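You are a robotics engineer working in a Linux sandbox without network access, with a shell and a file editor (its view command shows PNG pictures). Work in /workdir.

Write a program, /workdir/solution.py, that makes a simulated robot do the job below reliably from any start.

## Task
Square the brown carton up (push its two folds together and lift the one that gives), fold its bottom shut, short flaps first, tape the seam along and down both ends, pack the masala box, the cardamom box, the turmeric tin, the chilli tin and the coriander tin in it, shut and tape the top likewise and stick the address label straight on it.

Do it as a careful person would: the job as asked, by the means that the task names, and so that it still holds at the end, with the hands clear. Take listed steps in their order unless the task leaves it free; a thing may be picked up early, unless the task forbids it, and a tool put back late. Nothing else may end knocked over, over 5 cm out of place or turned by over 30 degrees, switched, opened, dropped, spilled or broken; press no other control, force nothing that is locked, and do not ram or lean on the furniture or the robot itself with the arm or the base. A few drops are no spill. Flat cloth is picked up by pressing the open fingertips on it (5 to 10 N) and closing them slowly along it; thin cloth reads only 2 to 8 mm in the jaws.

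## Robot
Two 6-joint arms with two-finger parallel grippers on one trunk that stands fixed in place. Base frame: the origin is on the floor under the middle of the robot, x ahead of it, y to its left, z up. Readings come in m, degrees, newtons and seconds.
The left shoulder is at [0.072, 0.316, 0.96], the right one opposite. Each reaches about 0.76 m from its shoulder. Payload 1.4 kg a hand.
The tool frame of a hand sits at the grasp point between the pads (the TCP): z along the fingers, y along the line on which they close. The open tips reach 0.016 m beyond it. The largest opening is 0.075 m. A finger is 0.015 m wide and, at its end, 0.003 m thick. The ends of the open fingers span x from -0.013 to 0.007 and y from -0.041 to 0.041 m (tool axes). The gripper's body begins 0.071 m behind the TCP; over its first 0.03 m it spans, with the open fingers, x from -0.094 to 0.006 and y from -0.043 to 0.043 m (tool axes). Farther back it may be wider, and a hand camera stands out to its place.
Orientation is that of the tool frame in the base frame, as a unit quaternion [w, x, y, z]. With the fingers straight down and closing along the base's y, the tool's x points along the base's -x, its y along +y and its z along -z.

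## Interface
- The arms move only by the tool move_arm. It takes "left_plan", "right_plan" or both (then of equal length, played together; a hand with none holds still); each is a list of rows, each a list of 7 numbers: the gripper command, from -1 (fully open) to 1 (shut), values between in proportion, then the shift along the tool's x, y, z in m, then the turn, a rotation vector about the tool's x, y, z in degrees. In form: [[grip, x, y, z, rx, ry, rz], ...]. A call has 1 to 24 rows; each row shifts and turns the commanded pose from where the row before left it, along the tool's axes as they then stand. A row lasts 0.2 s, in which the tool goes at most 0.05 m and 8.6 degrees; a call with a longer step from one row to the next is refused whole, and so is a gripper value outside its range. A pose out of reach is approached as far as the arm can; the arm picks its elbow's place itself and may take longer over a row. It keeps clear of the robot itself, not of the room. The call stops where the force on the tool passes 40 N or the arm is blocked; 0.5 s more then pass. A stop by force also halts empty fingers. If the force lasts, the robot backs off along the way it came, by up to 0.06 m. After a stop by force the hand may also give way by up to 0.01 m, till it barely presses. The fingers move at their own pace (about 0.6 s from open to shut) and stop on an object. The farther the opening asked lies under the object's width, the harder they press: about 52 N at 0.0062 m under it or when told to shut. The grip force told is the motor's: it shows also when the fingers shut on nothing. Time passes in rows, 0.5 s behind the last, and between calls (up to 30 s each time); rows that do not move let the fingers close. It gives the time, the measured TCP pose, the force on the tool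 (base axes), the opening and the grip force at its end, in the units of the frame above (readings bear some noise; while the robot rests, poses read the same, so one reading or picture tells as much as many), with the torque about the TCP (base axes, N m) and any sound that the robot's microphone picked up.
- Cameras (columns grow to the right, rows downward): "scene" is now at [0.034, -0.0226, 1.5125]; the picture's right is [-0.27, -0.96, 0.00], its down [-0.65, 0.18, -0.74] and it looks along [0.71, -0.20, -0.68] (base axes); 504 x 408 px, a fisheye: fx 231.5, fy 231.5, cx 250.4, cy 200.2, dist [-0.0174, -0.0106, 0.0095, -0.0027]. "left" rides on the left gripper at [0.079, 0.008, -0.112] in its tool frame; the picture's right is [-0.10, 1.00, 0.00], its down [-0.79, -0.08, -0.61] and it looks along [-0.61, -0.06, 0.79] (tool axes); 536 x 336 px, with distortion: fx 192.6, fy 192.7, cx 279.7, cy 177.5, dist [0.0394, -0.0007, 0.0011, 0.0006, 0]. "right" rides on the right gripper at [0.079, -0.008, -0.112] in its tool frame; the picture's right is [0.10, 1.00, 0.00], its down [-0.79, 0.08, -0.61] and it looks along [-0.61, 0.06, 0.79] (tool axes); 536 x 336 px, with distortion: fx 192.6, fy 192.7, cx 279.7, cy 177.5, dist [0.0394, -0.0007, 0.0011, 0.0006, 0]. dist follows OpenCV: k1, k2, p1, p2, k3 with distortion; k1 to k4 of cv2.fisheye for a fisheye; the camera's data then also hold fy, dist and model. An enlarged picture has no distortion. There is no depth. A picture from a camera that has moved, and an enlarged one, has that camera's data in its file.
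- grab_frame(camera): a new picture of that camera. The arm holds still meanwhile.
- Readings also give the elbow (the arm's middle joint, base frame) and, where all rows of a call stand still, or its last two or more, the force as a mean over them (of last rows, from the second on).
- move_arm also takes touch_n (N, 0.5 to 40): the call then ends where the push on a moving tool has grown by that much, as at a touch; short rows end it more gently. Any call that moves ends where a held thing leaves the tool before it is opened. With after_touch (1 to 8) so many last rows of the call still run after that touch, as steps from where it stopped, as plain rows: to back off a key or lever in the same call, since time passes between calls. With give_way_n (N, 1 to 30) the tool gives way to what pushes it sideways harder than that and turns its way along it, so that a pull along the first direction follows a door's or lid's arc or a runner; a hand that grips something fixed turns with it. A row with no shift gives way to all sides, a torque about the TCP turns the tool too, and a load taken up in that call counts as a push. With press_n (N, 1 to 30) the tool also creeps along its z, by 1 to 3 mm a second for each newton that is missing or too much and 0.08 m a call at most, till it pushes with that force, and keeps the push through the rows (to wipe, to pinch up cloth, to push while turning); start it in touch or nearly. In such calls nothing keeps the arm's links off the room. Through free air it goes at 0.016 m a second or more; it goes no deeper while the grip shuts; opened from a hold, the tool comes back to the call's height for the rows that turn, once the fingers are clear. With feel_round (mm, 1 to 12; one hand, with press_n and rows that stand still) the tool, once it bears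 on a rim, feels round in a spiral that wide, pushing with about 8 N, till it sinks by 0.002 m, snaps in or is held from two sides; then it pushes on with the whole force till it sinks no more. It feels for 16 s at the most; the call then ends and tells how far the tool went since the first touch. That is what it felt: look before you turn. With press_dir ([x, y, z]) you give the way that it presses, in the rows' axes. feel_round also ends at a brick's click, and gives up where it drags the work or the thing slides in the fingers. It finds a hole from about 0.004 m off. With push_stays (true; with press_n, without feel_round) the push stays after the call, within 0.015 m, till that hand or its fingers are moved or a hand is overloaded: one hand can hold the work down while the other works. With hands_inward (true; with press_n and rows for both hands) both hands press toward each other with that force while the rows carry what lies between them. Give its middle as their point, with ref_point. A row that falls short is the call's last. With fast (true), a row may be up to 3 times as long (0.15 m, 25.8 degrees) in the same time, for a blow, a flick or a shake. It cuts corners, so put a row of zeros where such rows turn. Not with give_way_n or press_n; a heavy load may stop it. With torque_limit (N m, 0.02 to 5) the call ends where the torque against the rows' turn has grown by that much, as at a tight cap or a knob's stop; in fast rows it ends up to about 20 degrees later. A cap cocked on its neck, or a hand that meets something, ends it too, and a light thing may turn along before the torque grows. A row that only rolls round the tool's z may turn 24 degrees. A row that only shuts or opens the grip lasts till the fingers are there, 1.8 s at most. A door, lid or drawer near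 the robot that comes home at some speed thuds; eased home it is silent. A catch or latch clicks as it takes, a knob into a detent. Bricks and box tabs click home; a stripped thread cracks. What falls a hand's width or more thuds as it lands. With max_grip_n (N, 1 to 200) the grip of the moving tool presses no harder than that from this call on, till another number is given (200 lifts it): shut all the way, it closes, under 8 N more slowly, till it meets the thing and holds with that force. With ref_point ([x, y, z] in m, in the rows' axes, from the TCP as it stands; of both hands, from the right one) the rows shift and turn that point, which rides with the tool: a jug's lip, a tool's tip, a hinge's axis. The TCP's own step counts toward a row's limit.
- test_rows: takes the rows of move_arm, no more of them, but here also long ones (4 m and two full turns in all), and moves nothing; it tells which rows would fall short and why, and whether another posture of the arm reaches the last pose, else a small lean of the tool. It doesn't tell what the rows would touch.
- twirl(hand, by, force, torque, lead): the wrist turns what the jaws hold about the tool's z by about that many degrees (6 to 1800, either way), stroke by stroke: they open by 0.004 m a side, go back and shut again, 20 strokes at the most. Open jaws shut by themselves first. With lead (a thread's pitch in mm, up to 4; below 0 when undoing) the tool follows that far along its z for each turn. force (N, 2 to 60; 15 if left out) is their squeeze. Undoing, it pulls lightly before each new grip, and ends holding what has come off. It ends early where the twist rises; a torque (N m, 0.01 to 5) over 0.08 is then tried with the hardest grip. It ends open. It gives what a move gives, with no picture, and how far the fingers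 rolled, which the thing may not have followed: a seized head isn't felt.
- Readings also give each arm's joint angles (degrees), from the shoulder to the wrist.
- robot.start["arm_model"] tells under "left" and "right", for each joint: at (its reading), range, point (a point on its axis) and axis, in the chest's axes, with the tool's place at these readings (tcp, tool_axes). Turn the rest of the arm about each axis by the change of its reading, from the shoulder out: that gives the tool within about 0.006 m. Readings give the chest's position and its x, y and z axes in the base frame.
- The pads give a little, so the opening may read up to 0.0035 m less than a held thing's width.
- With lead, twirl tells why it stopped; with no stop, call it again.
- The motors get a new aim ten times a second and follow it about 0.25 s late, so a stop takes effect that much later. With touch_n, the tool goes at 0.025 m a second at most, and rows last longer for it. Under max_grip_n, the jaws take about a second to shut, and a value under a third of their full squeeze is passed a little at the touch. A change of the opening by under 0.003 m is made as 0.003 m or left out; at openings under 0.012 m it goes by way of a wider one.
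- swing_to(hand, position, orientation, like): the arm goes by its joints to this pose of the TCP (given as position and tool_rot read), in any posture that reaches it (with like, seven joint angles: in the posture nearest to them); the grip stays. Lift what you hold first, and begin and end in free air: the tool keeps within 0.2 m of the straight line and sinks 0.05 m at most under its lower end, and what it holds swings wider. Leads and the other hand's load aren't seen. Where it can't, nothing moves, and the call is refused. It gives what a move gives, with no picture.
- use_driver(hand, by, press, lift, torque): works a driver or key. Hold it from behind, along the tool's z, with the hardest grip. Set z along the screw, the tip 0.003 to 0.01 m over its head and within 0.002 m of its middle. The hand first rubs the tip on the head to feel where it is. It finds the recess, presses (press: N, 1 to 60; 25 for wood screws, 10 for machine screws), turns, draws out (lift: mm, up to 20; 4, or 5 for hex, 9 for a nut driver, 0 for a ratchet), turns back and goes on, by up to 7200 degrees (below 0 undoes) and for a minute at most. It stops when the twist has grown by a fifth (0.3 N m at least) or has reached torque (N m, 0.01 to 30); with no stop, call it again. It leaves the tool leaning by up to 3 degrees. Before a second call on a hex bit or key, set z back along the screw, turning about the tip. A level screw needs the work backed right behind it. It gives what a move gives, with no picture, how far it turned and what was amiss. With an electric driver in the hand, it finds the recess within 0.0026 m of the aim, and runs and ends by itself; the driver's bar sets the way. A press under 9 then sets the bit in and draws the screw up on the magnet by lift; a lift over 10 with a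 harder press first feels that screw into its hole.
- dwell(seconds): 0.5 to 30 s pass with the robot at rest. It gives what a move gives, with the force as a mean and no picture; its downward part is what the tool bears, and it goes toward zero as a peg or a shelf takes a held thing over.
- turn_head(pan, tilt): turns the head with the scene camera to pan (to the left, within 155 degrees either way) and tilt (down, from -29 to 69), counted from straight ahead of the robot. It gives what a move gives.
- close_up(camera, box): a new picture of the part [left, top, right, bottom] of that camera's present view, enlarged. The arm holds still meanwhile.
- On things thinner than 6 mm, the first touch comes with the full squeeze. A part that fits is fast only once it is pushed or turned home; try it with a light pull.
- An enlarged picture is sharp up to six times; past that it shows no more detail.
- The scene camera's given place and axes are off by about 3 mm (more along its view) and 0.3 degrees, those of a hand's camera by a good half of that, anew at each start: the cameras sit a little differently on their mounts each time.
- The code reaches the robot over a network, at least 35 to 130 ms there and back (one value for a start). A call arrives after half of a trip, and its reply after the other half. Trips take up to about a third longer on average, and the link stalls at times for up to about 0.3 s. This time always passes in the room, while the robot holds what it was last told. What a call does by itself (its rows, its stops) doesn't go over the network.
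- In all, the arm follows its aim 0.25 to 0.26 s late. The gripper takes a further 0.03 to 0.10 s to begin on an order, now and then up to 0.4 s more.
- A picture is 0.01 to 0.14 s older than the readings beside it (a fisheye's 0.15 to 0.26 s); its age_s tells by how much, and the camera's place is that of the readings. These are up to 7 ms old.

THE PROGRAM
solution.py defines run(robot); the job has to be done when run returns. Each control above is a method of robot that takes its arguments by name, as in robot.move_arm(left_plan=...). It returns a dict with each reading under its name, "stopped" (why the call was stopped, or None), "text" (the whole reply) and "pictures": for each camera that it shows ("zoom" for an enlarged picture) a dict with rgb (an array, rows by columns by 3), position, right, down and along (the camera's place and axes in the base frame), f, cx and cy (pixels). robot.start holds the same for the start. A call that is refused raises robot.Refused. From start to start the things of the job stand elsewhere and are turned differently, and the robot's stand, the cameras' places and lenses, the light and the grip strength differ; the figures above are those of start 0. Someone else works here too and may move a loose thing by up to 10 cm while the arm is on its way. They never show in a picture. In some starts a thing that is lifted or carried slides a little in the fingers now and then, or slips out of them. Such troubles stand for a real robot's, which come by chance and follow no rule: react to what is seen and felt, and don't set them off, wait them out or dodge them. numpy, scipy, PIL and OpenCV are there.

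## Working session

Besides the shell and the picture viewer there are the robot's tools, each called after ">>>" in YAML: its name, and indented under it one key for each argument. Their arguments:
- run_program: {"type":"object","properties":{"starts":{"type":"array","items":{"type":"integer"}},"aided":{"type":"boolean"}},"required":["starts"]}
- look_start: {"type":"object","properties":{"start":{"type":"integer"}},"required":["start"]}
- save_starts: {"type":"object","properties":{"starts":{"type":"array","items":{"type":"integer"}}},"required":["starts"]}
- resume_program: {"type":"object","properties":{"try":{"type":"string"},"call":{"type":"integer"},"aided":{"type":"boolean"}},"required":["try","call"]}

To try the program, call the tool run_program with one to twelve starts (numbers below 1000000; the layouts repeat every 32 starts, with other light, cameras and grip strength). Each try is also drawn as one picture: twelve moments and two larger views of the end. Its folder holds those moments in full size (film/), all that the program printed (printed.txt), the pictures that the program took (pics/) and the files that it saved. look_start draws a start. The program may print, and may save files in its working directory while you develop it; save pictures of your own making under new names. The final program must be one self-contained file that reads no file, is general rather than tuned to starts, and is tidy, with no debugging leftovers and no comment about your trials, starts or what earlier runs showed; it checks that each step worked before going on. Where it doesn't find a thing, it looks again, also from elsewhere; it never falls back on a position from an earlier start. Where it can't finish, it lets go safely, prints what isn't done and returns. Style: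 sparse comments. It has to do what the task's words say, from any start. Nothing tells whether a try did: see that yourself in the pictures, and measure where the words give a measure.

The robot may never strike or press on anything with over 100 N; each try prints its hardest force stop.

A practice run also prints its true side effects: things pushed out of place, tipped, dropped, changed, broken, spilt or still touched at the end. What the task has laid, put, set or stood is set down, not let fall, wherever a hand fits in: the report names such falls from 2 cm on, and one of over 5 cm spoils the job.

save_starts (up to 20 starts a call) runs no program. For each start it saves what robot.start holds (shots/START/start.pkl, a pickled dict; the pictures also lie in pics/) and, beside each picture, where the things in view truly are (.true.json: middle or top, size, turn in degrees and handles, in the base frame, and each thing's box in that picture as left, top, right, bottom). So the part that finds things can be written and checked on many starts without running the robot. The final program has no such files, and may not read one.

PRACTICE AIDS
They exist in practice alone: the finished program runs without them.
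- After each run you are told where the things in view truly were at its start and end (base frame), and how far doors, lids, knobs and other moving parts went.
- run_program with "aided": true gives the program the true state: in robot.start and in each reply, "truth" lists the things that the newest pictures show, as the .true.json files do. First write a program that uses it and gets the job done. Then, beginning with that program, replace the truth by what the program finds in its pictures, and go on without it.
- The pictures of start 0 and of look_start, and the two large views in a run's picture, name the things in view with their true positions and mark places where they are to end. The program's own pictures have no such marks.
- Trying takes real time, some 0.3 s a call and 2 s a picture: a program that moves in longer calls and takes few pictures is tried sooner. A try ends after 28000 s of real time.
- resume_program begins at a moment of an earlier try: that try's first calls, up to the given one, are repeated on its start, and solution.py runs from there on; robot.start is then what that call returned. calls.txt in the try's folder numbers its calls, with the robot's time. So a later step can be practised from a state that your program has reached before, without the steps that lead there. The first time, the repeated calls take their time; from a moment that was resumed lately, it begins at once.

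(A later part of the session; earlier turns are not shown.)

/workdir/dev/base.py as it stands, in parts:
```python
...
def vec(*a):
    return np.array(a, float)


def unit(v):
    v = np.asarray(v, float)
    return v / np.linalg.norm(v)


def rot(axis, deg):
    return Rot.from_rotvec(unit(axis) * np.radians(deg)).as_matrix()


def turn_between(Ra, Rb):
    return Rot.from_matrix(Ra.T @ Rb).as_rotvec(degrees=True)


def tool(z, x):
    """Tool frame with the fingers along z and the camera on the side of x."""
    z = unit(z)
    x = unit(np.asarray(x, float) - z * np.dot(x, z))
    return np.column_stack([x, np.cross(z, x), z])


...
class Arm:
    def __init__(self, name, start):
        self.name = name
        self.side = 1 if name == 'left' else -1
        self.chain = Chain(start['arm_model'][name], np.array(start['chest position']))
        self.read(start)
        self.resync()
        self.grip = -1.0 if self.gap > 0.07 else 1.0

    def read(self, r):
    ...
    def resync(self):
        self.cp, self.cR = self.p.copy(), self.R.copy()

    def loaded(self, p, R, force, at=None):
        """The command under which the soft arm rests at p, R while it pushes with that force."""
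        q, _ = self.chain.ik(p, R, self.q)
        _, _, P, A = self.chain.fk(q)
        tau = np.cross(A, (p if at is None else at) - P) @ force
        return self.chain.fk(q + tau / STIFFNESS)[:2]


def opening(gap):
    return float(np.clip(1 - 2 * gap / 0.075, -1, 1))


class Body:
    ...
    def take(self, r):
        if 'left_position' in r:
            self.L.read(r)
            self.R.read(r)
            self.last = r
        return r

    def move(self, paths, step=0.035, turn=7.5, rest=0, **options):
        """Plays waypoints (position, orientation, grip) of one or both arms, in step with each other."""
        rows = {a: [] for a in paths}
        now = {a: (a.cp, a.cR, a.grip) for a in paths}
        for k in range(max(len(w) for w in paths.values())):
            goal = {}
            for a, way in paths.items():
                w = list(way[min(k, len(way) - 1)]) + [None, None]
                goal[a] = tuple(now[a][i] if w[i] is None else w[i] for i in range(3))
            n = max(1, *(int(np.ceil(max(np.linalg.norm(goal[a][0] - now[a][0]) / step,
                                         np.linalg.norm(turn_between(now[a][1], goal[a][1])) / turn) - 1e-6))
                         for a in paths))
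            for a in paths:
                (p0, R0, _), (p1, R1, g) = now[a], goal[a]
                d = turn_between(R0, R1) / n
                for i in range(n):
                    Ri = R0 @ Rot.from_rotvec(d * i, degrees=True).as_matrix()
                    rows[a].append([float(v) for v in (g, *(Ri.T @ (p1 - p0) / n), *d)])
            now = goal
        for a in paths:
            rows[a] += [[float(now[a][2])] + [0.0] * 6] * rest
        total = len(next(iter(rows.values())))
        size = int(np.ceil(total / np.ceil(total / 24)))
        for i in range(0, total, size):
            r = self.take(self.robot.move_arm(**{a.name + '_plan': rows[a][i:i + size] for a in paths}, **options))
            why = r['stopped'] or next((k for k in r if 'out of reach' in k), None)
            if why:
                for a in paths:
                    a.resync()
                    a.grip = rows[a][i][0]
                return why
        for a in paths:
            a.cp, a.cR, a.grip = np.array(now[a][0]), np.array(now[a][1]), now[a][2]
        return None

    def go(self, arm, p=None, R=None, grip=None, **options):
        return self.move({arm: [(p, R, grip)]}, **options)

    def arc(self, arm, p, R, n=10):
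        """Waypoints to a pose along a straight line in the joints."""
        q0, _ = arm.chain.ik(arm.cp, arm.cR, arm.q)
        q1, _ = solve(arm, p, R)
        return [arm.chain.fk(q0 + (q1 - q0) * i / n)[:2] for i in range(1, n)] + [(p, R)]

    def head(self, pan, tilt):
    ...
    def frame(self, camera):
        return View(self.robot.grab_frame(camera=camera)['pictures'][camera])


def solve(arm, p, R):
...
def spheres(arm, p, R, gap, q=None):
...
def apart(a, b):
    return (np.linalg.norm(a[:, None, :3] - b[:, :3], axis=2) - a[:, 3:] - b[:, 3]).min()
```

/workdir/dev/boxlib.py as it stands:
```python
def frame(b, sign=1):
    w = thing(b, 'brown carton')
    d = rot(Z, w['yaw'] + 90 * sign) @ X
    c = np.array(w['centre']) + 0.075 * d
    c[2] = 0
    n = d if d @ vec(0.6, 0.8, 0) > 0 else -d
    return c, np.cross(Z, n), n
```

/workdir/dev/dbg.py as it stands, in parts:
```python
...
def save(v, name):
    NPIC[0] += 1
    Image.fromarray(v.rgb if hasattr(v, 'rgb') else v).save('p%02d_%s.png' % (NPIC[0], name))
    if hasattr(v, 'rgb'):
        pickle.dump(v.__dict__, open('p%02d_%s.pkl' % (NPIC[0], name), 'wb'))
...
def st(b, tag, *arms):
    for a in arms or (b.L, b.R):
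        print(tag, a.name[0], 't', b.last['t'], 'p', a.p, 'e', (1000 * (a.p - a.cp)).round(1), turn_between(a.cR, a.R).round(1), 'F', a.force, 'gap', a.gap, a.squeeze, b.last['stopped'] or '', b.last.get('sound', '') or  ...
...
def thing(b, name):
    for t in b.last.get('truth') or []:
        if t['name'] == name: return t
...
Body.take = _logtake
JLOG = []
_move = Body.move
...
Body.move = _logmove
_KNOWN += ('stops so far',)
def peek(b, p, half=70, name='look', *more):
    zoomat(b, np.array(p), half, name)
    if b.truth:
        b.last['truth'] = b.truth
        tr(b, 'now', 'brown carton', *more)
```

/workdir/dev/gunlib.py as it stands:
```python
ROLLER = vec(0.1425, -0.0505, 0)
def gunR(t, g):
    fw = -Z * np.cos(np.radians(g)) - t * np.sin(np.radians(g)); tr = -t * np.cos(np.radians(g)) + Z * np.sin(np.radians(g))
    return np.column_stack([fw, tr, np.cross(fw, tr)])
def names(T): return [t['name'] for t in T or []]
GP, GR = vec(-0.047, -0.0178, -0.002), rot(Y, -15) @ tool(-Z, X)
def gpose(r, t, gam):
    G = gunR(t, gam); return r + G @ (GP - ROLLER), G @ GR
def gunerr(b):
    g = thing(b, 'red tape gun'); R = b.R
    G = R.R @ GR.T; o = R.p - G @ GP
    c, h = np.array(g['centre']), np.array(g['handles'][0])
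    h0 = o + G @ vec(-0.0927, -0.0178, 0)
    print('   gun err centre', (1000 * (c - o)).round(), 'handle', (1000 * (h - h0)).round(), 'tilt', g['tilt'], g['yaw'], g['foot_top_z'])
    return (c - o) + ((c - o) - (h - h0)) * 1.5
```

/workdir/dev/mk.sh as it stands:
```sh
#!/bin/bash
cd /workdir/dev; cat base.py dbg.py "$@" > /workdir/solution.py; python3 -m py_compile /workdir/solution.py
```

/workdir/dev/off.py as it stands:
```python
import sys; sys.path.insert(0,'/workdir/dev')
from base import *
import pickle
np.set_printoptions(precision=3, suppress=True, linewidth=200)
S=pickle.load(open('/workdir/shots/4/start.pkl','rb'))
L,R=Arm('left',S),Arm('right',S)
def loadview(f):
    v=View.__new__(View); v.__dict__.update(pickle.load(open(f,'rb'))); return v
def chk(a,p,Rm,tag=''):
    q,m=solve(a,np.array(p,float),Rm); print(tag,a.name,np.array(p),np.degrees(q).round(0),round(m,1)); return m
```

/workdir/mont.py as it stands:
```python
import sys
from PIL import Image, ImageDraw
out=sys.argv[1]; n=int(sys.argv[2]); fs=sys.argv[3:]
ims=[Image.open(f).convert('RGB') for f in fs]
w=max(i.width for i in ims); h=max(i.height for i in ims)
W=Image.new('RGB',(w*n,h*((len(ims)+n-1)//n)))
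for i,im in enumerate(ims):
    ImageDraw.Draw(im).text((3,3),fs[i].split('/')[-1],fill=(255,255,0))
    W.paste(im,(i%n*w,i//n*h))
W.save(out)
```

View /workdir/runs/029_start28/film.png

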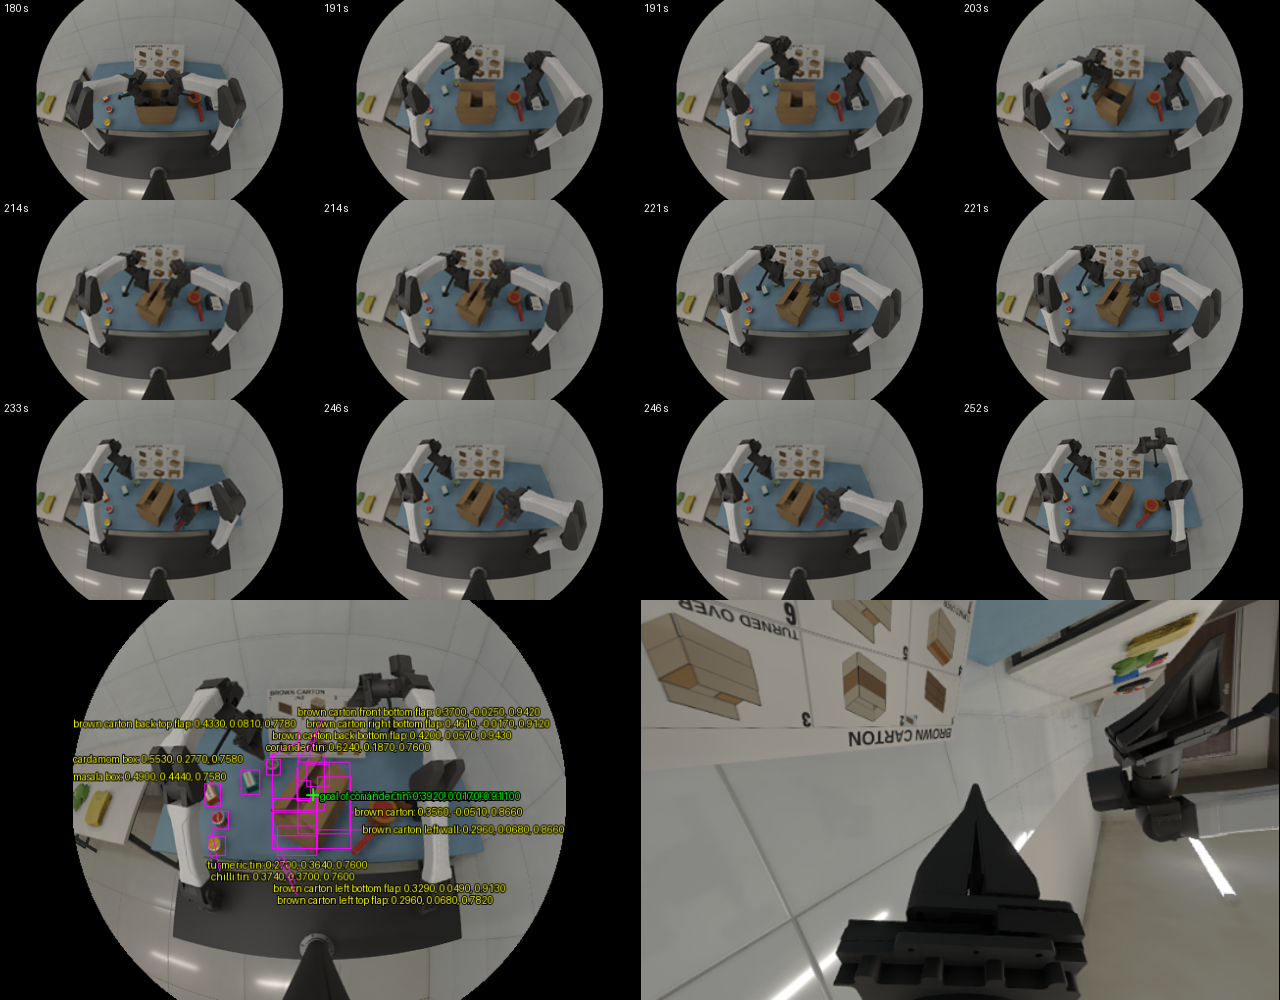

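```bash
cd /workdir/dev; python3 - <<'EOF'
s=open('base.py').read()
a=s.index('    def move(self, paths'); e=s.index('    def go(self')
s=s[:a]+'''    def move(self, paths, step=0.035, turn=7.5, rest=0, **options):
        """Plays waypoints (position, orientation, grip) of one or both arms in step. Tells why it stopped, if it did."""
        rows = {a: [] for a in paths}
        wanted = {a: (a.cp, a.cR, a.grip) for a in paths}
        now = {a: (*a.sent, a.grip) for a in paths}
        for k in range(max(len(w) for w in paths.values())):
            goal = {}
            for a, way in paths.items():
                w = list(way[min(k, len(way) - 1)]) + [None, None]
                p, R, g = wanted[a] = tuple(wanted[a][i] if w[i] is None else w[i] for i in range(3))
                goal[a] = (p + a.trim, a.twist @ R, g)
            n = max(1, *(int(np.ceil(max(np.linalg.norm(goal[a][0] - now[a][0]) / step,
                                         np.linalg.norm(turn_between(now[a][1], goal[a][1])) / turn) - 1e-6))
                         for a in paths))
            for a in paths:
                (p0, R0, _), (p1, R1, g) = now[a], goal[a]
                d = turn_between(R0, R1) / n
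                for i in range(n):
                    Ri = R0 @ Rot.from_rotvec(d * i, degrees=True).as_matrix()
                    rows[a].append([float(v) for v in (g, *(Ri.T @ (p1 - p0) / n), *d)])
            now = goal
        for a in paths:
            rows[a] += [[float(now[a][2])] + [0.0] * 6] * rest
        total = len(next(iter(rows.values())))
        size = int(np.ceil(total / np.ceil(total / 24)))
        for i in range(0, total, size):
            r = self.take(self.robot.move_arm(**{a.name + '_plan': rows[a][i:i + size] for a in paths}, **options))
            why = r['stopped'] or next((k for k in r if 'out of reach' in k), None)
            if why:
                for a in paths:
                    a.resync()
                    a.grip = rows[a][i][0]
                return why
        for a in paths:
            a.cp, a.cR, a.grip = np.array(wanted[a][0]), np.array(wanted[a][1]), wanted[a][2]
            a.sent = now[a][:2]
        return None

    def settle(self, *arms, within=0.002):
        """Trims the commands till the soft arms read the wanted poses."""
        for _ in range(3):
            off = [a for a in arms if np.linalg.norm(a.cp - a.p) > within or np.linalg.norm(turn_between(a.R, a.cR)) > 1.2]
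            if not off:
                return
            for a in off:
                a.trim = a.trim + a.cp - a.p
                a.twist = a.twist @ a.cR @ a.R.T
            self.move({a: [(None,)] for a in off}, rest=1)

    def travel(self, goals, **options):
        """Takes arms to poses along straight lines in the joints."""
        for a in goals:
            a.trim, a.twist = np.zeros(3), np.eye(3)
        return self.move({a: [(*w, *g[2:]) for w in self.arc(a, *g[:2])] for a, g in goals.items()}, **options)

'''+s[e:]
s=s.replace('''        self.cp, self.cR = self.p.copy(), self.R.copy()
''','''        self.cp, self.cR = self.sent = self.p, self.R
        self.trim, self.twist = np.zeros(3), np.eye(3)
''')
s=s.replace('def arc(self, arm, p, R, n=10):','def arc(self, arm, p, R):').replace('''        q1, _ = solve(arm, p, R)
''','''        q1, _ = solve(arm, p, R)
        n = 1 + int(np.degrees(np.abs(q1 - q0).max()) / 12)
''')
open('base.py','w').write(s)
d=open('dbg.py').read()
d=d[:d.index('JLOG = []')]+d[d.index("_KNOWN += ('stops so far',)"):]
open('dbg.py','w').write(d)
EOF
cat > e16.py <<'EOF'
def run(robot):
    b = Body(robot); L, R = b.L, b.R
    c, t, n = vec(0.394, 0.016, 0), rot(Z, 152) @ X, rot(Z, 62) @ X
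    g = thing(b, 'red tape gun'); print(g)
    gc = np.array(g['centre']); G = rot(Z, g['yaw'])
    h = gc + G @ GP
    b.travel({R: (h + 0.1 * Z, G @ GR, -1)}); b.go(R, h + 0.05 * Z, step=0.015); b.settle(R); st(b, 'over', R); save(b.frame('right'), 'right')
    b.go(R, h, step=0.01); st(b, 'at', R); b.go(R, grip=1); st(b, 'regrasp', R); gunerr(b)
    b.go(R, R.cp + 0.12 * Z - 0.03 * Y, step=0.02); gunerr(b)
    top = c + 0.919 * Z
    r0 = top - 0.17 * t - 0.05 * Z
    b.travel({R: gpose(r0 - 0.12 * n, t, -10)}); b.go(R, *gpose(r0, t, -10), step=0.015, rest=2); st(b, 'up', R); b.settle(R); st(b, 'up', R); gunerr(b)
    RL = tool(-Z - 0.6 * t, t); pl = top + 0.06 * t - 0.014 * RL[:, 2]
    b.travel({L: (pl + 0.08 * Z, RL, opening(0.06))}); b.settle(L)
    b.move({L: [L.loaded(pl, RL, -14 * Z)]}, step=0.01, rest=2); st(b, 'pin', L)
    peek(b, top - 0.05 * t + 0.05 * Z, 90); save(b.frame('left'), 'left'); save(b.frame('right'), 'right')
EOF
sed -i "s/    g = thing(b, 'red tape gun'); R = b.R/    g = thing(b, 'red tape gun'); R = b.R\n    if not g: return print('   gun unseen')/" gunlib.py; ./mk.sh boxlib.py gunlib.py e16.py
```

```text
(no output)
```

>>> resume_program:
  try: "029_start28"
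  call: 117
  aided: true

```text
start 28: the program ran to its end; ended at 268 s after 22 calls; force stops 0; side effects: spice carton back bottom is still touched; spice carton front bottom is still touched; tape gun is still touched; picture: runs/030_start28/film.png
truly, at the start (base frame, m): brown carton middle [0.415, 0.075, 0.742], turned -90.0 degrees; masala box middle [0.49, 0.444, 0.758], turned -144.0 degrees; brown carton inside top [0.37, 0.075, 0.818], turned -90.0 degrees; cardamom box middle [0.553, 0.277, 0.758], turned 27.0 degrees; turmeric tin middle [0.27, 0.364, 0.76], turned -55.0 degrees; chilli tin middle [0.374, 0.37, 0.76], turned 18.0 degrees; coriander tin middle [0.624, 0.187, 0.76], turned -115.0 degrees; address label middle [0.405, -0.43, 0.815], turned -90.0 degrees; label feeder middle [0.431, -0.43, 0.777], turned -90.0 degrees; red tape gun middle [0.438, -0.281, 0.769], turned 2.0 degrees; brown carton left bottom flap middle [0.33, 0.11, 0.748], turned to 0.0 degrees (shut 90.0, open 0.0); brown carton left wall middle [0.415, 0.11, 0.748], turned to 2.0 degrees (shut 90.0, open 0.0); brown carton front bottom flap middle [0.326, 0.075, 0.742], turned to 0.0 degrees (shut 90.0, open 0.0); brown carton left top flap middle [0.5, 0.11, 0.748], turned to 0.0 degrees (shut 90.0, open 0.0); brown carton right bottom flap middle [0.33, -0.11, 0.744], turned to -0.0 degrees (shut 90.0, open 0.0); brown carton front top flap middle [0.504, 0.075, 0.742], turned to 0.0 degrees (shut 90.0, open 0.0)
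truly, at the end (base frame, m): brown carton middle [0.356, -0.05, 0.866], turned -28.0 degrees; brown carton inside top [0.392, 0.018, 0.911], turned -28.0 degrees; cardamom box middle [0.553, 0.277, 0.758], turned 27.0 degrees; turmeric tin middle [0.27, 0.364, 0.76], turned -55.0 degrees; chilli tin middle [0.374, 0.37, 0.76], turned 18.0 degrees; coriander tin middle [0.624, 0.187, 0.76], turned -115.0 degrees; address label middle [0.405, -0.43, 0.815], turned -90.0 degrees; brown carton left bottom flap middle [0.329, 0.049, 0.913], turned to 90.9 degrees (shut 90.0, open 0.0); red tape gun middle [0.612, -0.102, 0.999], turned 157.0 degrees; brown carton left wall middle [0.296, 0.068, 0.866], turned to 87.4 degrees (shut 90.0, open 0.0); brown carton front bottom flap middle [0.374, -0.017, 0.917], turned to 90.3 degrees (shut 90.0, open 0.0); brown carton back bottom flap middle [0.416, 0.049, 0.917], turned to 90.4 degrees (shut 90.0, open 0.0); brown carton back wall middle [0.433, 0.083, 0.866], turned to 92.6 degrees (shut 90.0, open 0.0); brown carton left top flap middle [0.296, 0.068, 0.781], turned to -0.0 degrees (shut 90.0, open 0.0); brown carton right bottom flap middle [0.461, -0.017, 0.912], turned to 92.2 degrees (shut 90.0, open 0.0); brown carton back top flap middle [0.433, 0.082, 0.778], turned to 2.0 degrees (shut 90.0, open 0.0)
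truly, parts that move: brown carton left bottom flap turns from 90 (shut) to 0 (open) degrees: 0 at the start, 0 to 90.9 on the way, 90.9 at the end; brown carton left wall turns from 90 (shut) to 0 (open) degrees: 2 at the start, 2 to 87.4 on the way, 87.4 at the end; brown carton front bottom flap turns from 90 (shut) to 0 (open) degrees: 0 at the start, 0 to 90.3 on the way, 90.3 at the end; brown carton left top flap turns from 90 (shut) to 0 (open) degrees: 0 at the start, 0 to 0 on the way, -0 at the end; brown carton right bottom flap turns from 90 (shut) to 0 (open) degrees: -0 at the start, -0 to 92.2 on the way, 92.2 at the end; brown carton front top flap turns from 90 (shut) to 0 (open) degrees: 0 at the start, -0.6 to 0 on the way, -0.6 at the end; brown carton back bottom flap turns from 90 (shut) to 0 (open) degrees: 48.1 at the start, 48.1 to 90.4 on the way, 90.4 at the end; brown carton back wall turns from 90 (shut) to 0 (open) degrees: 92.6 at the start, 92.6 to 92.6 on the way, 92.6 at the end
{'name': 'red tape gun', 'centre': [0.352, -0.206, 0.769], 'size': [0.307, 0.125, 0.058], 'yaw': -46.0, 'tilt': 0, 'foot_top_z': [0.74, 0.798], 'handles': [[0.275, -0.151, 0.769]]}
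over r t 243.7 p [ 0.3078 -0.1842  0.8161] e [ 1.3  0.4 -0.9] [ 0.9 -0.1  0.6] F [-0.3  0.7  1.3] gap 0.0749 0.0  
at r t 245.4 p [ 0.3058 -0.1858  0.7668] e [-0.7 -1.2 -0.2] [0.4 0.1 0.1] F [ 0.3 -0.5  1.8] gap 0.0749 0.1  
regrasp r t 246.6 p [ 0.3089 -0.1837  0.7669] e [ 2.4  0.9 -0.1] [1.1 0.4 0.1] F [-1.5  -0.86  3.67] gap 0.0218 58.2  
   gun err centre [-3. -3. -1.] handle [-3. -1.  0.] tilt 1 -47.0 [0.74, 0.799]
   gun err centre [-6. -2. -2.] handle [-5. -0. -1.] tilt 2 -47.0 [0.848, 0.918]
up r t 255.5 p [ 0.5951 -0.0987  1.0348] e [ -7.4  -6.1 -15.1] [0.5 3.1 2.5] F [-6.91 -0.88 -5.48] gap 0.0218 58.3  
up r t 258.8 p [ 0.6039 -0.0915  1.0514] e [1.4 1.1 1.5] [-0.1 -0.2 -0.2] F [ 0.5 -0.4 -7.3] gap 0.0218 58.0  
   gun err centre [ 2. -5. -4.] handle [ 9. -6. -3.] tilt 89 157.0 [0.834, 1.163]
pin l t 267.7 p [0.3221 0.0585 0.93  ] e [11.6 -9.4 15.6] [ 0.4 -4.3 -0.8] F [-7.61  2.16 33.4 ] gap 0.0591 0.1  
   truth: bbf=90; brown carton [0.356, -0.05, 0.866] yaw -28.0 tilt 90; btf=2; bw=93; fbf=90; ftf=-1; lbf=91; ltf=-0; lw=87; rbf=92
```

```bash
cd /workdir; d=$(ls -d runs/* | tail -1); python3 mont.py /tmp/m.png 2 $d/p0[1-4]*.png; tail -8 $d/calls.txt | tr '\n' ';'
```

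```text
132 262.6 s move_arm;133 263.5 s move_arm;134 264.5 s move_arm;135 267.7 s move_arm;136 267.7 s grab_frame;137 267.8 s close_up;138 268.0 s grab_frame;139 268.2 s grab_frame;
```

View /tmp/m.png

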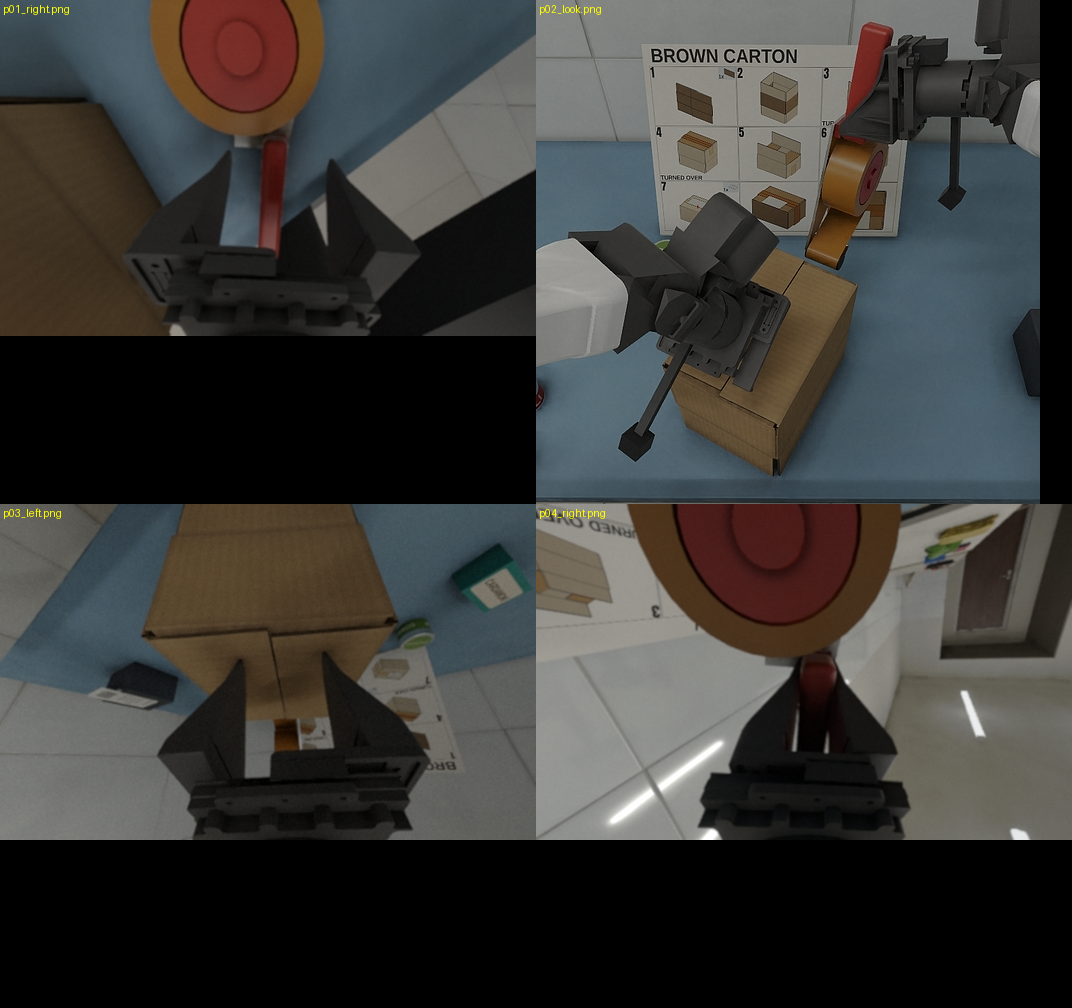

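```bash
cd /workdir/dev; cat > e17.py <<'EOF'
def run(robot):
    b = Body(robot); L, R = b.L, b.R
    c, t, n = vec(0.394, 0.017, 0), rot(Z, 152) @ X, rot(Z, 62) @ X
    top = c + 0.919 * Z + 0.007 * n - 0.005 * t + 0.005 * Z
    b.go(L, L.cp + 0.003 * Z, rest=2); st(b, 'pin', L)
    def at(s, h, ft, fz, gam=-10):
        r = top + s * t + h * Z
        return R.loaded(*gpose(r, t, gam), ft * t - fz * Z, at=r)
    def show(tag):
        G = R.R @ GR.T; r = R.p + G @ (ROLLER - GP) - top
        print(tag, 't', b.last['t'], 'roller', (1000 * vec(r @ t, r @ n, r[2])).round(), 'F', vec(R.force @ t, R.force @ n, R.force[2]).round(1), 'tq', (R.torque @ n).round(2), 'L', L.force.round())
    for k, w in enumerate([(-0.124, -0.05, 0, 0), (-0.124, -0.05, 7, 0), (-0.124, -0.025, 7, 0), (-0.124, -0.005, 7, 0), (-0.119, 0.008, 5, 5), (-0.105, 0.012, 0, 8), (-0.08, 0.012, 0, 8), (-0.05, 0.012, 0, 8), (-0.02, 0.012, 0, 8)]):
        if b.move({R: [at(*w)]}, step=0.008, turn=3, rest=2): break
        show(w)
        if k in (1, 5, 8): peek(b, top - 0.09 * t, 35); print([x for x in names(b.truth) if 'carton' not in x])
    save(b.frame('left'), 'left')
EOF
./mk.sh boxlib.py gunlib.py e17.py
```

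```text
(no output)
```

>>> resume_program:
  try: "030_start28"
  call: 135
  aided: true

```text
start 28: the program ran to its end; ended at 286 s after 15 calls; force stops 0; side effects: spice carton back bottom is still touched; tape gun is still touched; picture: runs/031_start28/film.png
truly, at the start (base frame, m): brown carton middle [0.415, 0.075, 0.742], turned -90.0 degrees; masala box middle [0.49, 0.444, 0.758], turned -144.0 degrees; brown carton inside top [0.37, 0.075, 0.818], turned -90.0 degrees; cardamom box middle [0.553, 0.277, 0.758], turned 27.0 degrees; turmeric tin middle [0.27, 0.364, 0.76], turned -55.0 degrees; chilli tin middle [0.374, 0.37, 0.76], turned 18.0 degrees; coriander tin middle [0.624, 0.187, 0.76], turned -115.0 degrees; address label middle [0.405, -0.43, 0.815], turned -90.0 degrees; label feeder middle [0.431, -0.43, 0.777], turned -90.0 degrees; red tape gun middle [0.438, -0.281, 0.769], turned 2.0 degrees; brown carton left bottom flap middle [0.33, 0.11, 0.748], turned to 0.0 degrees (shut 90.0, open 0.0); brown carton left wall middle [0.415, 0.11, 0.748], turned to 2.0 degrees (shut 90.0, open 0.0); brown carton front bottom flap middle [0.326, 0.075, 0.742], turned to 0.0 degrees (shut 90.0, open 0.0); brown carton left top flap middle [0.5, 0.11, 0.748], turned to 0.0 degrees (shut 90.0, open 0.0); brown carton right bottom flap middle [0.33, -0.11, 0.744], turned to -0.0 degrees (shut 90.0, open 0.0); brown carton front top flap middle [0.504, 0.075, 0.742], turned to 0.0 degrees (shut 90.0, open 0.0)
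truly, at the end (base frame, m): brown carton middle [0.355, -0.059, 0.866], turned -28.0 degrees; brown carton inside top [0.391, 0.008, 0.911], turned -28.0 degrees; cardamom box middle [0.553, 0.277, 0.758], turned 27.0 degrees; turmeric tin middle [0.27, 0.364, 0.76], turned -55.0 degrees; chilli tin middle [0.374, 0.37, 0.76], turned 18.0 degrees; coriander tin middle [0.624, 0.187, 0.76], turned -115.0 degrees; address label middle [0.405, -0.43, 0.815], turned -90.0 degrees; brown carton left bottom flap middle [0.328, 0.04, 0.913], turned to 90.9 degrees (shut 90.0, open 0.0); red tape gun middle [0.485, -0.036, 1.061], turned 164.0 degrees; brown carton left wall middle [0.295, 0.059, 0.866], turned to 87.4 degrees (shut 90.0, open 0.0); brown carton back bottom flap middle [0.415, 0.04, 0.917], turned to 90.4 degrees (shut 90.0, open 0.0); brown carton front bottom flap middle [0.368, -0.036, 0.944], turned to 44.6 degrees (shut 90.0, open 0.0); brown carton back wall middle [0.433, 0.073, 0.866], turned to 92.6 degrees (shut 90.0, open 0.0); brown carton left top flap middle [0.295, 0.059, 0.781], turned to -0.0 degrees (shut 90.0, open 0.0); brown carton right bottom flap middle [0.46, -0.026, 0.912], turned to 92.4 degrees (shut 90.0, open 0.0); brown carton back top flap middle [0.433, 0.075, 0.778], turned to -2.3 degrees (shut 90.0, open 0.0)
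truly, parts that move: brown carton left bottom flap turns from 90 (shut) to 0 (open) degrees: 0 at the start, 0 to 90.9 on the way, 90.9 at the end; brown carton left wall turns from 90 (shut) to 0 (open) degrees: 2 at the start, 2 to 87.4 on the way, 87.4 at the end; brown carton front bottom flap turns from 90 (shut) to 0 (open) degrees: 0 at the start, 0 to 90.3 on the way, 44.6 at the end; brown carton left top flap turns from 90 (shut) to 0 (open) degrees: 0 at the start, 0 to 0 on the way, -0 at the end; brown carton right bottom flap turns from 90 (shut) to 0 (open) degrees: -0 at the start, -0 to 92.4 on the way, 92.4 at the end; brown carton front top flap turns from 90 (shut) to 0 (open) degrees: 0 at the start, -0.4 to 3.3 on the way, 3.3 at the end; brown carton back bottom flap turns from 90 (shut) to 0 (open) degrees: 48.1 at the start, 48.1 to 90.4 on the way, 90.4 at the end; brown carton back wall turns from 90 (shut) to 0 (open) degrees: 92.6 at the start, 92.6 to 92.6 on the way, 92.6 at the end
pin l t 268.8 p [0.3269 0.0576 0.9308] e [ 4.7 -0.9 -2.2] [-0.2 -1.1  0.1] F [-2.93  1.85 24.36] gap 0.0 44.5  
(-0.124, -0.05, 0, 0) t 271.0 roller [-130.   -1.  -53.] F [-7.3  3.9 -2.9] tq -0.14 L [-3.  2. 24.]
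   [t=273.4] heard: rip
(-0.124, -0.05, 7, 0) t 273.4 roller [-122.   -4.  -51.] F [-11.3   3.3  -3.8] tq -1.36 L [-3.  2. 25.]
   truth: bbf=90; brown carton [0.355, -0.059, 0.866] yaw -28.0 tilt 90; btf=-2; bw=93; fbf=51; lbf=91; ltf=-0; lw=87; rbf=92
['cardamom box', 'turmeric tin', 'chilli tin', 'coriander tin', 'address label', 'red tape gun']
   [t=275.4] heard: rip
(-0.124, -0.025, 7, 0) t 275.4 roller [-122.   -5.  -31.] F [-8.9  1.1 -7.3] tq -1.5 L [-3.  2. 25.]
   [t=277.0] heard: rip
(-0.124, -0.005, 7, 0) t 277.0 roller [-120.   -6.  -11.] F [-9.2  0.7 -7.1] tq -1.48 L [-4.  3. 25.]
(-0.119, 0.008, 5, 5) t 278.4 roller [-117.   -9.   -0.] F [-9.2  1.9 -1.5] tq -0.84 L [-3.  2. 24.]
(-0.105, 0.012, 0, 8) t 280.4 roller [-95. -15.   2.] F [-5.4  3.1  4.2] tq 0.51 L [-3.  3. 24.]
   truth: bbf=90; brown carton [0.355, -0.059, 0.866] yaw -28.0 tilt 90; btf=-2; bw=93; fbf=51; lbf=91; ltf=-0; lw=87; rbf=92
['cardamom box', 'turmeric tin', 'chilli tin', 'coriander tin', 'address label', 'red tape gun']
(-0.08, 0.012, 0, 8) t 282.4 roller [-75. -15.   2.] F [-4.4  2.8  5. ] tq 0.45 L [-3.  3. 24.]
(-0.05, 0.012, 0, 8) t 284.2 roller [-45. -14.   2.] F [-3.6  2.   5. ] tq 0.4 L [-3.  3. 24.]
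(-0.02, 0.012, 0, 8) t 285.9 roller [-29.  -8.   4.] F [-4.3  3.7  5.2] tq 0.29 L [-3.  2. 24.]
   truth: bbf=90; brown carton [0.355, -0.059, 0.866] yaw -28.0 tilt 90; btf=-2; bw=93; fbf=45; ftf=3; lbf=91; ltf=-0; lw=87
['cardamom box', 'turmeric tin', 'chilli tin', 'coriander tin', 'address label', 'red tape gun']
```

```bash
cd /workdir; d=$(ls -d runs/* | tail -1); python3 mont.py /tmp/m.png 3 $d/p0[1-3]*.png; tail -8 $d/calls.txt | tr '\n' ';'; head -5 $d/printed.txt
```

```text
143 278.4 s move_arm;144 280.4 s move_arm;145 280.5 s close_up;146 282.4 s move_arm;147 284.2 s move_arm;148 285.9 s move_arm;149 286.0 s close_up;150 286.3 s grab_frame;pin l t 268.8 p [0.3269 0.0576 0.9308] e [ 4.7 -0.9 -2.2] [-0.2 -1.1  0.1] F [-2.93  1.85 24.36] gap 0.0 44.5  
(-0.124, -0.05, 0, 0) t 271.0 roller [-130.   -1.  -53.] F [-7.3  3.9 -2.9] tq -0.14 L [-3.  2. 24.]
   [t=273.4] heard: rip
(-0.124, -0.05, 7, 0) t 273.4 roller [-122.   -4.  -51.] F [-11.3   3.3  -3.8] tq -1.36 L [-3.  2. 25.]
   truth: bbf=90; brown carton [0.355, -0.059, 0.866] yaw -28.0 tilt 90; btf=-2; bw=93; fbf=51; lbf=91; ltf=-0; lw=87; rbf=92
```

View /tmp/m.png

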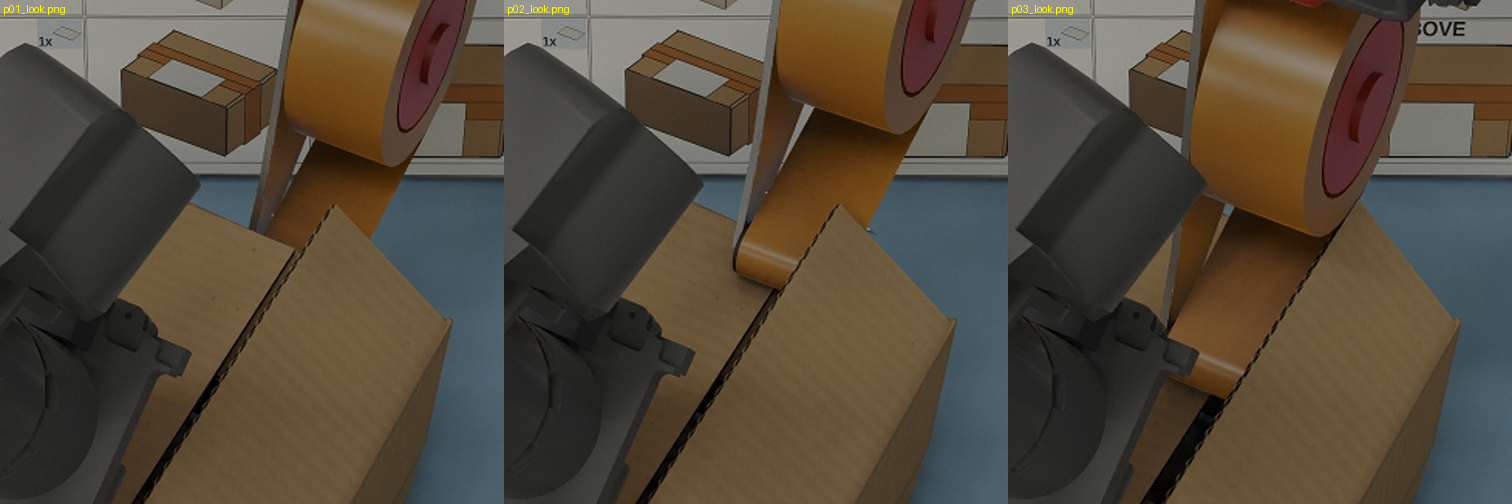

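```bash
cd /workdir/dev; sed -i "s/self.grip = -1.0 if self.gap > 0.07 else 1.0/self.grip = 1.0 if self.squeeze > 5 else opening(self.gap)/" base.py
cat >> gunlib.py <<'EOF'
def gunspheres(p, Rt):
    G = Rt @ GR.T
    s = [(x, -0.0178, 0, 0.017) for x in np.linspace(-0.14, -0.03, 6)]
    s += [(0.037 + 0.04 * np.cos(a), 0.0085 + 0.04 * np.sin(a), z, 0.015) for a in np.linspace(0, 6, 12) for z in (-0.015, 0.015)]
    s += [(x, y, z, 0.012) for x, y in ((0.1425, -0.0505), (0.12, -0.04), (0.1, -0.03)) for z in (-0.018, 0.018)]
    s = np.array(s); s[:, :3] = p + (s[:, :3] - GP) @ G.T
    return s
EOF
cat > t9.py <<'EOF'
from off import *
exec(open('gunlib.py').read())
c, t, n = vec(0.394, 0.017, 0), rot(Z, 152) @ X, rot(Z, 62) @ X
for H in (0.919,0.847):
  top=c+H*Z
  for tilt,fw,s0 in ((45,0,0),(55,0,0),(50,0.3,0),(50,0,-0.03),(55,-0.2,-0.02)):
    RL=tool(-Z-np.tan(np.radians(tilt))*n-fw*t,n); RL=tool(RL[:,2],np.cross(t,RL[:,2])*np.sign(np.cross(t,RL[:,2])@n))
    pl=top+0.06*n+s0*t-0.014*RL[:,2]; q,m=solve(L,pl,RL); SL=spheres(L,pl,RL,0.06,q); o=[]
    for s,h,g in ((-0.05,0.012,-10),(0,0.012,0),(0.06,0.012,20),(0.11,0.012,45),(0.124,-0.05,50),(0.14,-0.05,20)):
        p,Rt=gpose(top+s*t+h*Z,t,g); qr,mr=solve(R,p,Rt)
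        o.append(int(1000*apart(SL,np.vstack([gunspheres(p,Rt),spheres(R,p,Rt,0.025,qr)]))))
    print(H,tilt,fw,s0,round(m),o, round(min(SL[:,2]-SL[:,3])-0.74,3))
  RL = tool(-Z - 0.6 * t, t)
  for s0 in (0.06,0.08):
    pl=top+s0*t-0.014*RL[:,2]; q,m=solve(L,pl,RL); SL=spheres(L,pl,RL,0.06,q)
    print('front',s0,round(m),[int(1000*apart(SL,np.vstack([gunspheres(*gpose(top+s*t+0.012*Z,t,-10)),spheres(R,*gpose(top+s*t+0.012*Z,t,-10),0.025)]))) for s in (-0.07,-0.05,-0.03)])
EOF
python3 t9.py
```

```text
0.919 45 0 0 6 [26, 14, 11, 44, 56, 30] 0.175
0.919 55 0 0 0 [29, 28, 28, 55, 64, 43] 0.174
0.919 50 0.3 0 24 [34, 24, 11, 37, 58, 22] 0.171
0.919 50 0 -0.03 -3 [20, 21, 18, 72, 62, 59] 0.175
0.919 55 -0.2 -0.02 -27 [23, 23, 31, 71, 69, 64] 0.172
front 0.06 56 [100, 82, 64]
front 0.08 56 [119, 100, 82]
0.847 45 0 0 16 [26, 14, 11, 44, 57, 30] 0.103
0.847 55 0 0 8 [29, 28, 28, 55, 61, 43] 0.102
0.847 50 0.3 0 24 [34, 24, 11, 37, 58, 22] 0.099
0.847 50 0 -0.03 12 [20, 21, 18, 66, 57, 59] 0.103
0.847 55 -0.2 -0.02 -7 [23, 23, 31, 73, 59, 64] 0.1
front 0.06 52 [100, 82, 64]
front 0.08 47 [119, 100, 82]
```

```bash
cd /workdir/dev; cat > e17.py <<'EOF'
def run(robot):
    b = Body(robot); L, R = b.L, b.R
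    c, t, n = vec(0.394, 0.017, 0), rot(Z, 152) @ X, rot(Z, 62) @ X
    top = c + 0.919 * Z + 0.010 * n - 0.005 * t + 0.002 * Z
    b.go(L, L.cp + 0.003 * Z, rest=2); st(b, 'pin', L)
    def at(s, h, ft, fz, gam=-10):
        r = top + s * t + h * Z
        return R.loaded(*gpose(r, t, gam), ft * t - fz * Z, at=r)
    def show(tag):
        G = R.R @ GR.T; r = R.p + G @ (ROLLER - GP) - top
        print(tag, 'roller', (1000 * vec(r @ t, r @ n, r[2])).round(), 'F', vec(R.force @ t, R.force @ n, R.force[2]).round(), 'tq', (R.torque @ n).round(1), 'L', L.force.round())
    def play(*W):
        for w in W:
            if b.move({R: [at(*w)]}, step=0.008, turn=3, rest=2): raise SystemExit
            show(w)
    play((-0.124, -0.05, 7, 0), (-0.124, -0.005, 7, -3), (-0.119, 0.008, 5, 5), (-0.105, 0.012, 2, 8), (-0.03, 0.012, 2, 8))
    peek(b, top - 0.05 * t, 40)
    b.go(L, L.cp + 0.06 * Z + 0.02 * t, step=0.01); L.resync()
    peek(b, top - 0.0 * t, 50)
    z = unit(-Z - 1.4 * n - 0.4 * t); RL = tool(z, -Z); pl = c + 0.919 * Z + 0.06 * n - 0.014 * z
    b.move({L: [(L.cp + 0.1 * n,)]}); b.travel({L: (pl + 0.03 * Z + 0.03 * n, RL, opening(0.04))}); b.go(L, pl + 0.02 * Z); b.settle(L)
    b.move({L: [L.loaded(pl, RL, -14 * Z)]}, step=0.008, rest=2); st(b, 'side', L)
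    play((0.04, 0.012, 2, 8, 15), (0.1, 0.012, 2, 8, 45))
    peek(b, top + 0.05 * t, 60)
    play((0.119, 0.008, -3, 6, 48), (0.124, -0.005, -6, 3, 50), (0.124, -0.05, -6, 3, 50))
    peek(b, top + 0.05 * t, 60)
EOF
./mk.sh boxlib.py gunlib.py e17.py
```

```text
(no output)
```

>>> resume_program:
  try: "030_start28"
  call: 135
  aided: true

```text
start 28: the program ran to its end; ended at 310 s after 24 calls; force stops 0; side effects: spice carton back bottom is still touched; tape gun is still touched; picture: runs/032_start28/film.png
truly, at the start (base frame, m): brown carton middle [0.415, 0.075, 0.742], turned -90.0 degrees; masala box middle [0.49, 0.444, 0.758], turned -144.0 degrees; brown carton inside top [0.37, 0.075, 0.818], turned -90.0 degrees; cardamom box middle [0.553, 0.277, 0.758], turned 27.0 degrees; turmeric tin middle [0.27, 0.364, 0.76], turned -55.0 degrees; chilli tin middle [0.374, 0.37, 0.76], turned 18.0 degrees; coriander tin middle [0.624, 0.187, 0.76], turned -115.0 degrees; address label middle [0.405, -0.43, 0.815], turned -90.0 degrees; label feeder middle [0.431, -0.43, 0.777], turned -90.0 degrees; red tape gun middle [0.438, -0.281, 0.769], turned 2.0 degrees; brown carton left bottom flap middle [0.33, 0.11, 0.748], turned to 0.0 degrees (shut 90.0, open 0.0); brown carton left wall middle [0.415, 0.11, 0.748], turned to 2.0 degrees (shut 90.0, open 0.0); brown carton front bottom flap middle [0.326, 0.075, 0.742], turned to 0.0 degrees (shut 90.0, open 0.0); brown carton left top flap middle [0.5, 0.11, 0.748], turned to 0.0 degrees (shut 90.0, open 0.0); brown carton right bottom flap middle [0.33, -0.11, 0.744], turned to -0.0 degrees (shut 90.0, open 0.0); brown carton front top flap middle [0.504, 0.075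, 0.742], turned to 0.0 degrees (shut 90.0, open 0.0)
truly, at the end (base frame, m): brown carton middle [0.355, -0.051, 0.866], turned -27.0 degrees; masala box middle [0.49, 0.444, 0.758], turned -144.0 degrees; brown carton inside top [0.39, 0.017, 0.911], turned -27.0 degrees; cardamom box middle [0.553, 0.277, 0.758], turned 27.0 degrees; turmeric tin middle [0.27, 0.364, 0.76], turned -55.0 degrees; chilli tin middle [0.374, 0.37, 0.76], turned 18.0 degrees; coriander tin middle [0.624, 0.187, 0.76], turned -115.0 degrees; address label middle [0.405, -0.43, 0.815], turned -90.0 degrees; brown carton back bottom flap middle [0.413, 0.048, 0.917], turned to 90.4 degrees (shut 90.0, open 0.0); red tape gun middle [0.242, 0.083, 1.018], turned -35.0 degrees; brown carton back wall middle [0.431, 0.082, 0.866], turned to 92.6 degrees (shut 90.0, open 0.0); brown carton right bottom flap middle [0.459, -0.017, 0.912], turned to 92.2 degrees (shut 90.0, open 0.0); brown carton left bottom flap middle [0.327, 0.048, 0.913], turned to 90.9 degrees (shut 90.0, open 0.0); brown carton front bottom flap middle [0.372, -0.017, 0.917], turned to 90.3 degrees (shut 90.0, open 0.0); brown carton right wall middle [0.492, -0.036, 0.866], turned to 87.4 degrees (shut 90.0, open 0.0); brown carton left wall middle [0.294, 0.067, 0.866], turned to 87.4 degrees (shut 90.0, open 0.0)
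truly, parts that move: brown carton left bottom flap turns from 90 (shut) to 0 (open) degrees: 0 at the start, 0 to 90.9 on the way, 90.9 at the end; brown carton left wall turns from 90 (shut) to 0 (open) degrees: 2 at the start, 2 to 87.4 on the way, 87.4 at the end; brown carton front bottom flap turns from 90 (shut) to 0 (open) degrees: 0 at the start, 0 to 90.3 on the way, 90.3 at the end; brown carton left top flap turns from 90 (shut) to 0 (open) degrees: 0 at the start, 0 to 0 on the way, -0 at the end; brown carton right bottom flap turns from 90 (shut) to 0 (open) degrees: -0 at the start, -0 to 92.2 on the way, 92.2 at the end; brown carton front top flap turns from 90 (shut) to 0 (open) degrees: 0 at the start, -0.9 to 0 on the way, -0.9 at the end; brown carton back bottom flap turns from 90 (shut) to 0 (open) degrees: 90.4 at the start, 90.3 to 90.4 on the way, 90.4 at the end; brown carton back wall turns from 90 (shut) to 0 (open) degrees: 92.6 at the start, 92.6 to 92.6 on the way, 92.6 at the end
pin l t 268.8 p [0.3223 0.0585 0.9306] e [ 0.1  0.  -2.4] [ 0.   0.1 -0. ] F [-7.5   2.29 27.78] gap 0.0591 0.0  
   [t=272.2] heard: rip
(-0.124, -0.05, 7, 0) roller [-117.   -7.  -51.] F [-14.   3.  -3.] tq -1.3 L [-7.  3. 28.]
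   [t=274.6] heard: rip, rip
(-0.124, -0.005, 7, -3) roller [-38. -23.  17.] F [-5.  1. -3.] tq -0.2 L [-7.  2. 28.]
(-0.119, 0.008, 5, 5) roller [-51. -31.   5.] F [ 1. -2. -7.] tq -0.0 L [-6.  2. 27.]
(-0.105, 0.012, 2, 8) roller [-52. -30.   3.] F [-5.  3.  3.] tq 0.7 L [-6.  2. 27.]
   [t=280.7] heard: snap
(-0.03, 0.012, 2, 8) roller [  8. -27.   4.] F [-4.  2.  6.] tq 0.7 L [-6.  2. 27.]
   truth: bbf=90; brown carton [0.357, -0.05, 0.866] yaw -28.0 tilt 90; bw=93; fbf=90; ftf=-1; lbf=91; ltf=-0; lw=87; rbf=92
   truth: bbf=90; brown carton [0.356, -0.049, 0.866] yaw -27.0 tilt 90; bw=93; fbf=90; lbf=91; ltf=-0; lw=87; rbf=92; rw=87
side l t 294.2 p [0.4265 0.0787 0.9287] e [  3.  -23.2  25.1] [-0.9 -9.4  3.4] F [ 0.56 -0.33 15.6 ] gap 0.0396 0.1  
   [t=299.1] heard: rip
(0.04, 0.012, 2, 8, 15) roller [60. -5.  9.] F [-2.  1. 11.] tq 0.0 L [ 0. -0. 14.]
   [t=304.1] heard: rip, rip
(0.1, 0.012, 2, 8, 45) roller [101.  -0.  11.] F [-1.  0. 10.] tq -1.3 L [ 0. -0. 16.]
   truth: bbf=90; brown carton [0.357, -0.046, 0.866] yaw -27.0 tilt 90; bw=93; fbf=90; lbf=91; lw=87; rbf=92; rtf=-0; rw=87
(0.119, 0.008, -3, 6, 48) roller [ 96. -16.  12.] F [1. 1. 7.] tq -0.8 L [ 0. -0. 15.]
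(0.124, -0.005, -6, 3, 50) roller [ 76. -33.  13.] F [0. 0. 4.] tq -0.6 L [ 0. -0. 16.]
(0.124, -0.05, -6, 3, 50) roller [ 53. -35.   5.] F [ 2. -1. 11.] tq -1.8 L [ 0. -0. 14.]
   truth: bbf=90; brown carton [0.355, -0.051, 0.866] yaw -27.0 tilt 90; bw=93; fbf=90; lbf=91; lw=87; rbf=92; rtf=-0; rw=87
```

```bash
cd /workdir; d=$(ls -d runs/* | tail -1); python3 mont.py /tmp/m.png 2 $d/p0[1-4]*.png; tail -8 $d/calls.txt | tr '\n' ';'; head -8 $d/printed.txt
```

```text
152 294.2 s move_arm;153 299.1 s move_arm;154 304.1 s move_arm;155 304.1 s close_up;156 306.1 s move_arm;157 307.6 s move_arm;158 309.8 s move_arm;159 309.9 s close_up;pin l t 268.8 p [0.3223 0.0585 0.9306] e [ 0.1  0.  -2.4] [ 0.   0.1 -0. ] F [-7.5   2.29 27.78] gap 0.0591 0.0  
   [t=272.2] heard: rip
(-0.124, -0.05, 7, 0) roller [-117.   -7.  -51.] F [-14.   3.  -3.] tq -1.3 L [-7.  3. 28.]
   [t=274.6] heard: rip, rip
(-0.124, -0.005, 7, -3) roller [-38. -23.  17.] F [-5.  1. -3.] tq -0.2 L [-7.  2. 28.]
(-0.119, 0.008, 5, 5) roller [-51. -31.   5.] F [ 1. -2. -7.] tq -0.0 L [-6.  2. 27.]
(-0.105, 0.012, 2, 8) roller [-52. -30.   3.] F [-5.  3.  3.] tq 0.7 L [-6.  2. 27.]
   [t=280.7] heard: snap
```

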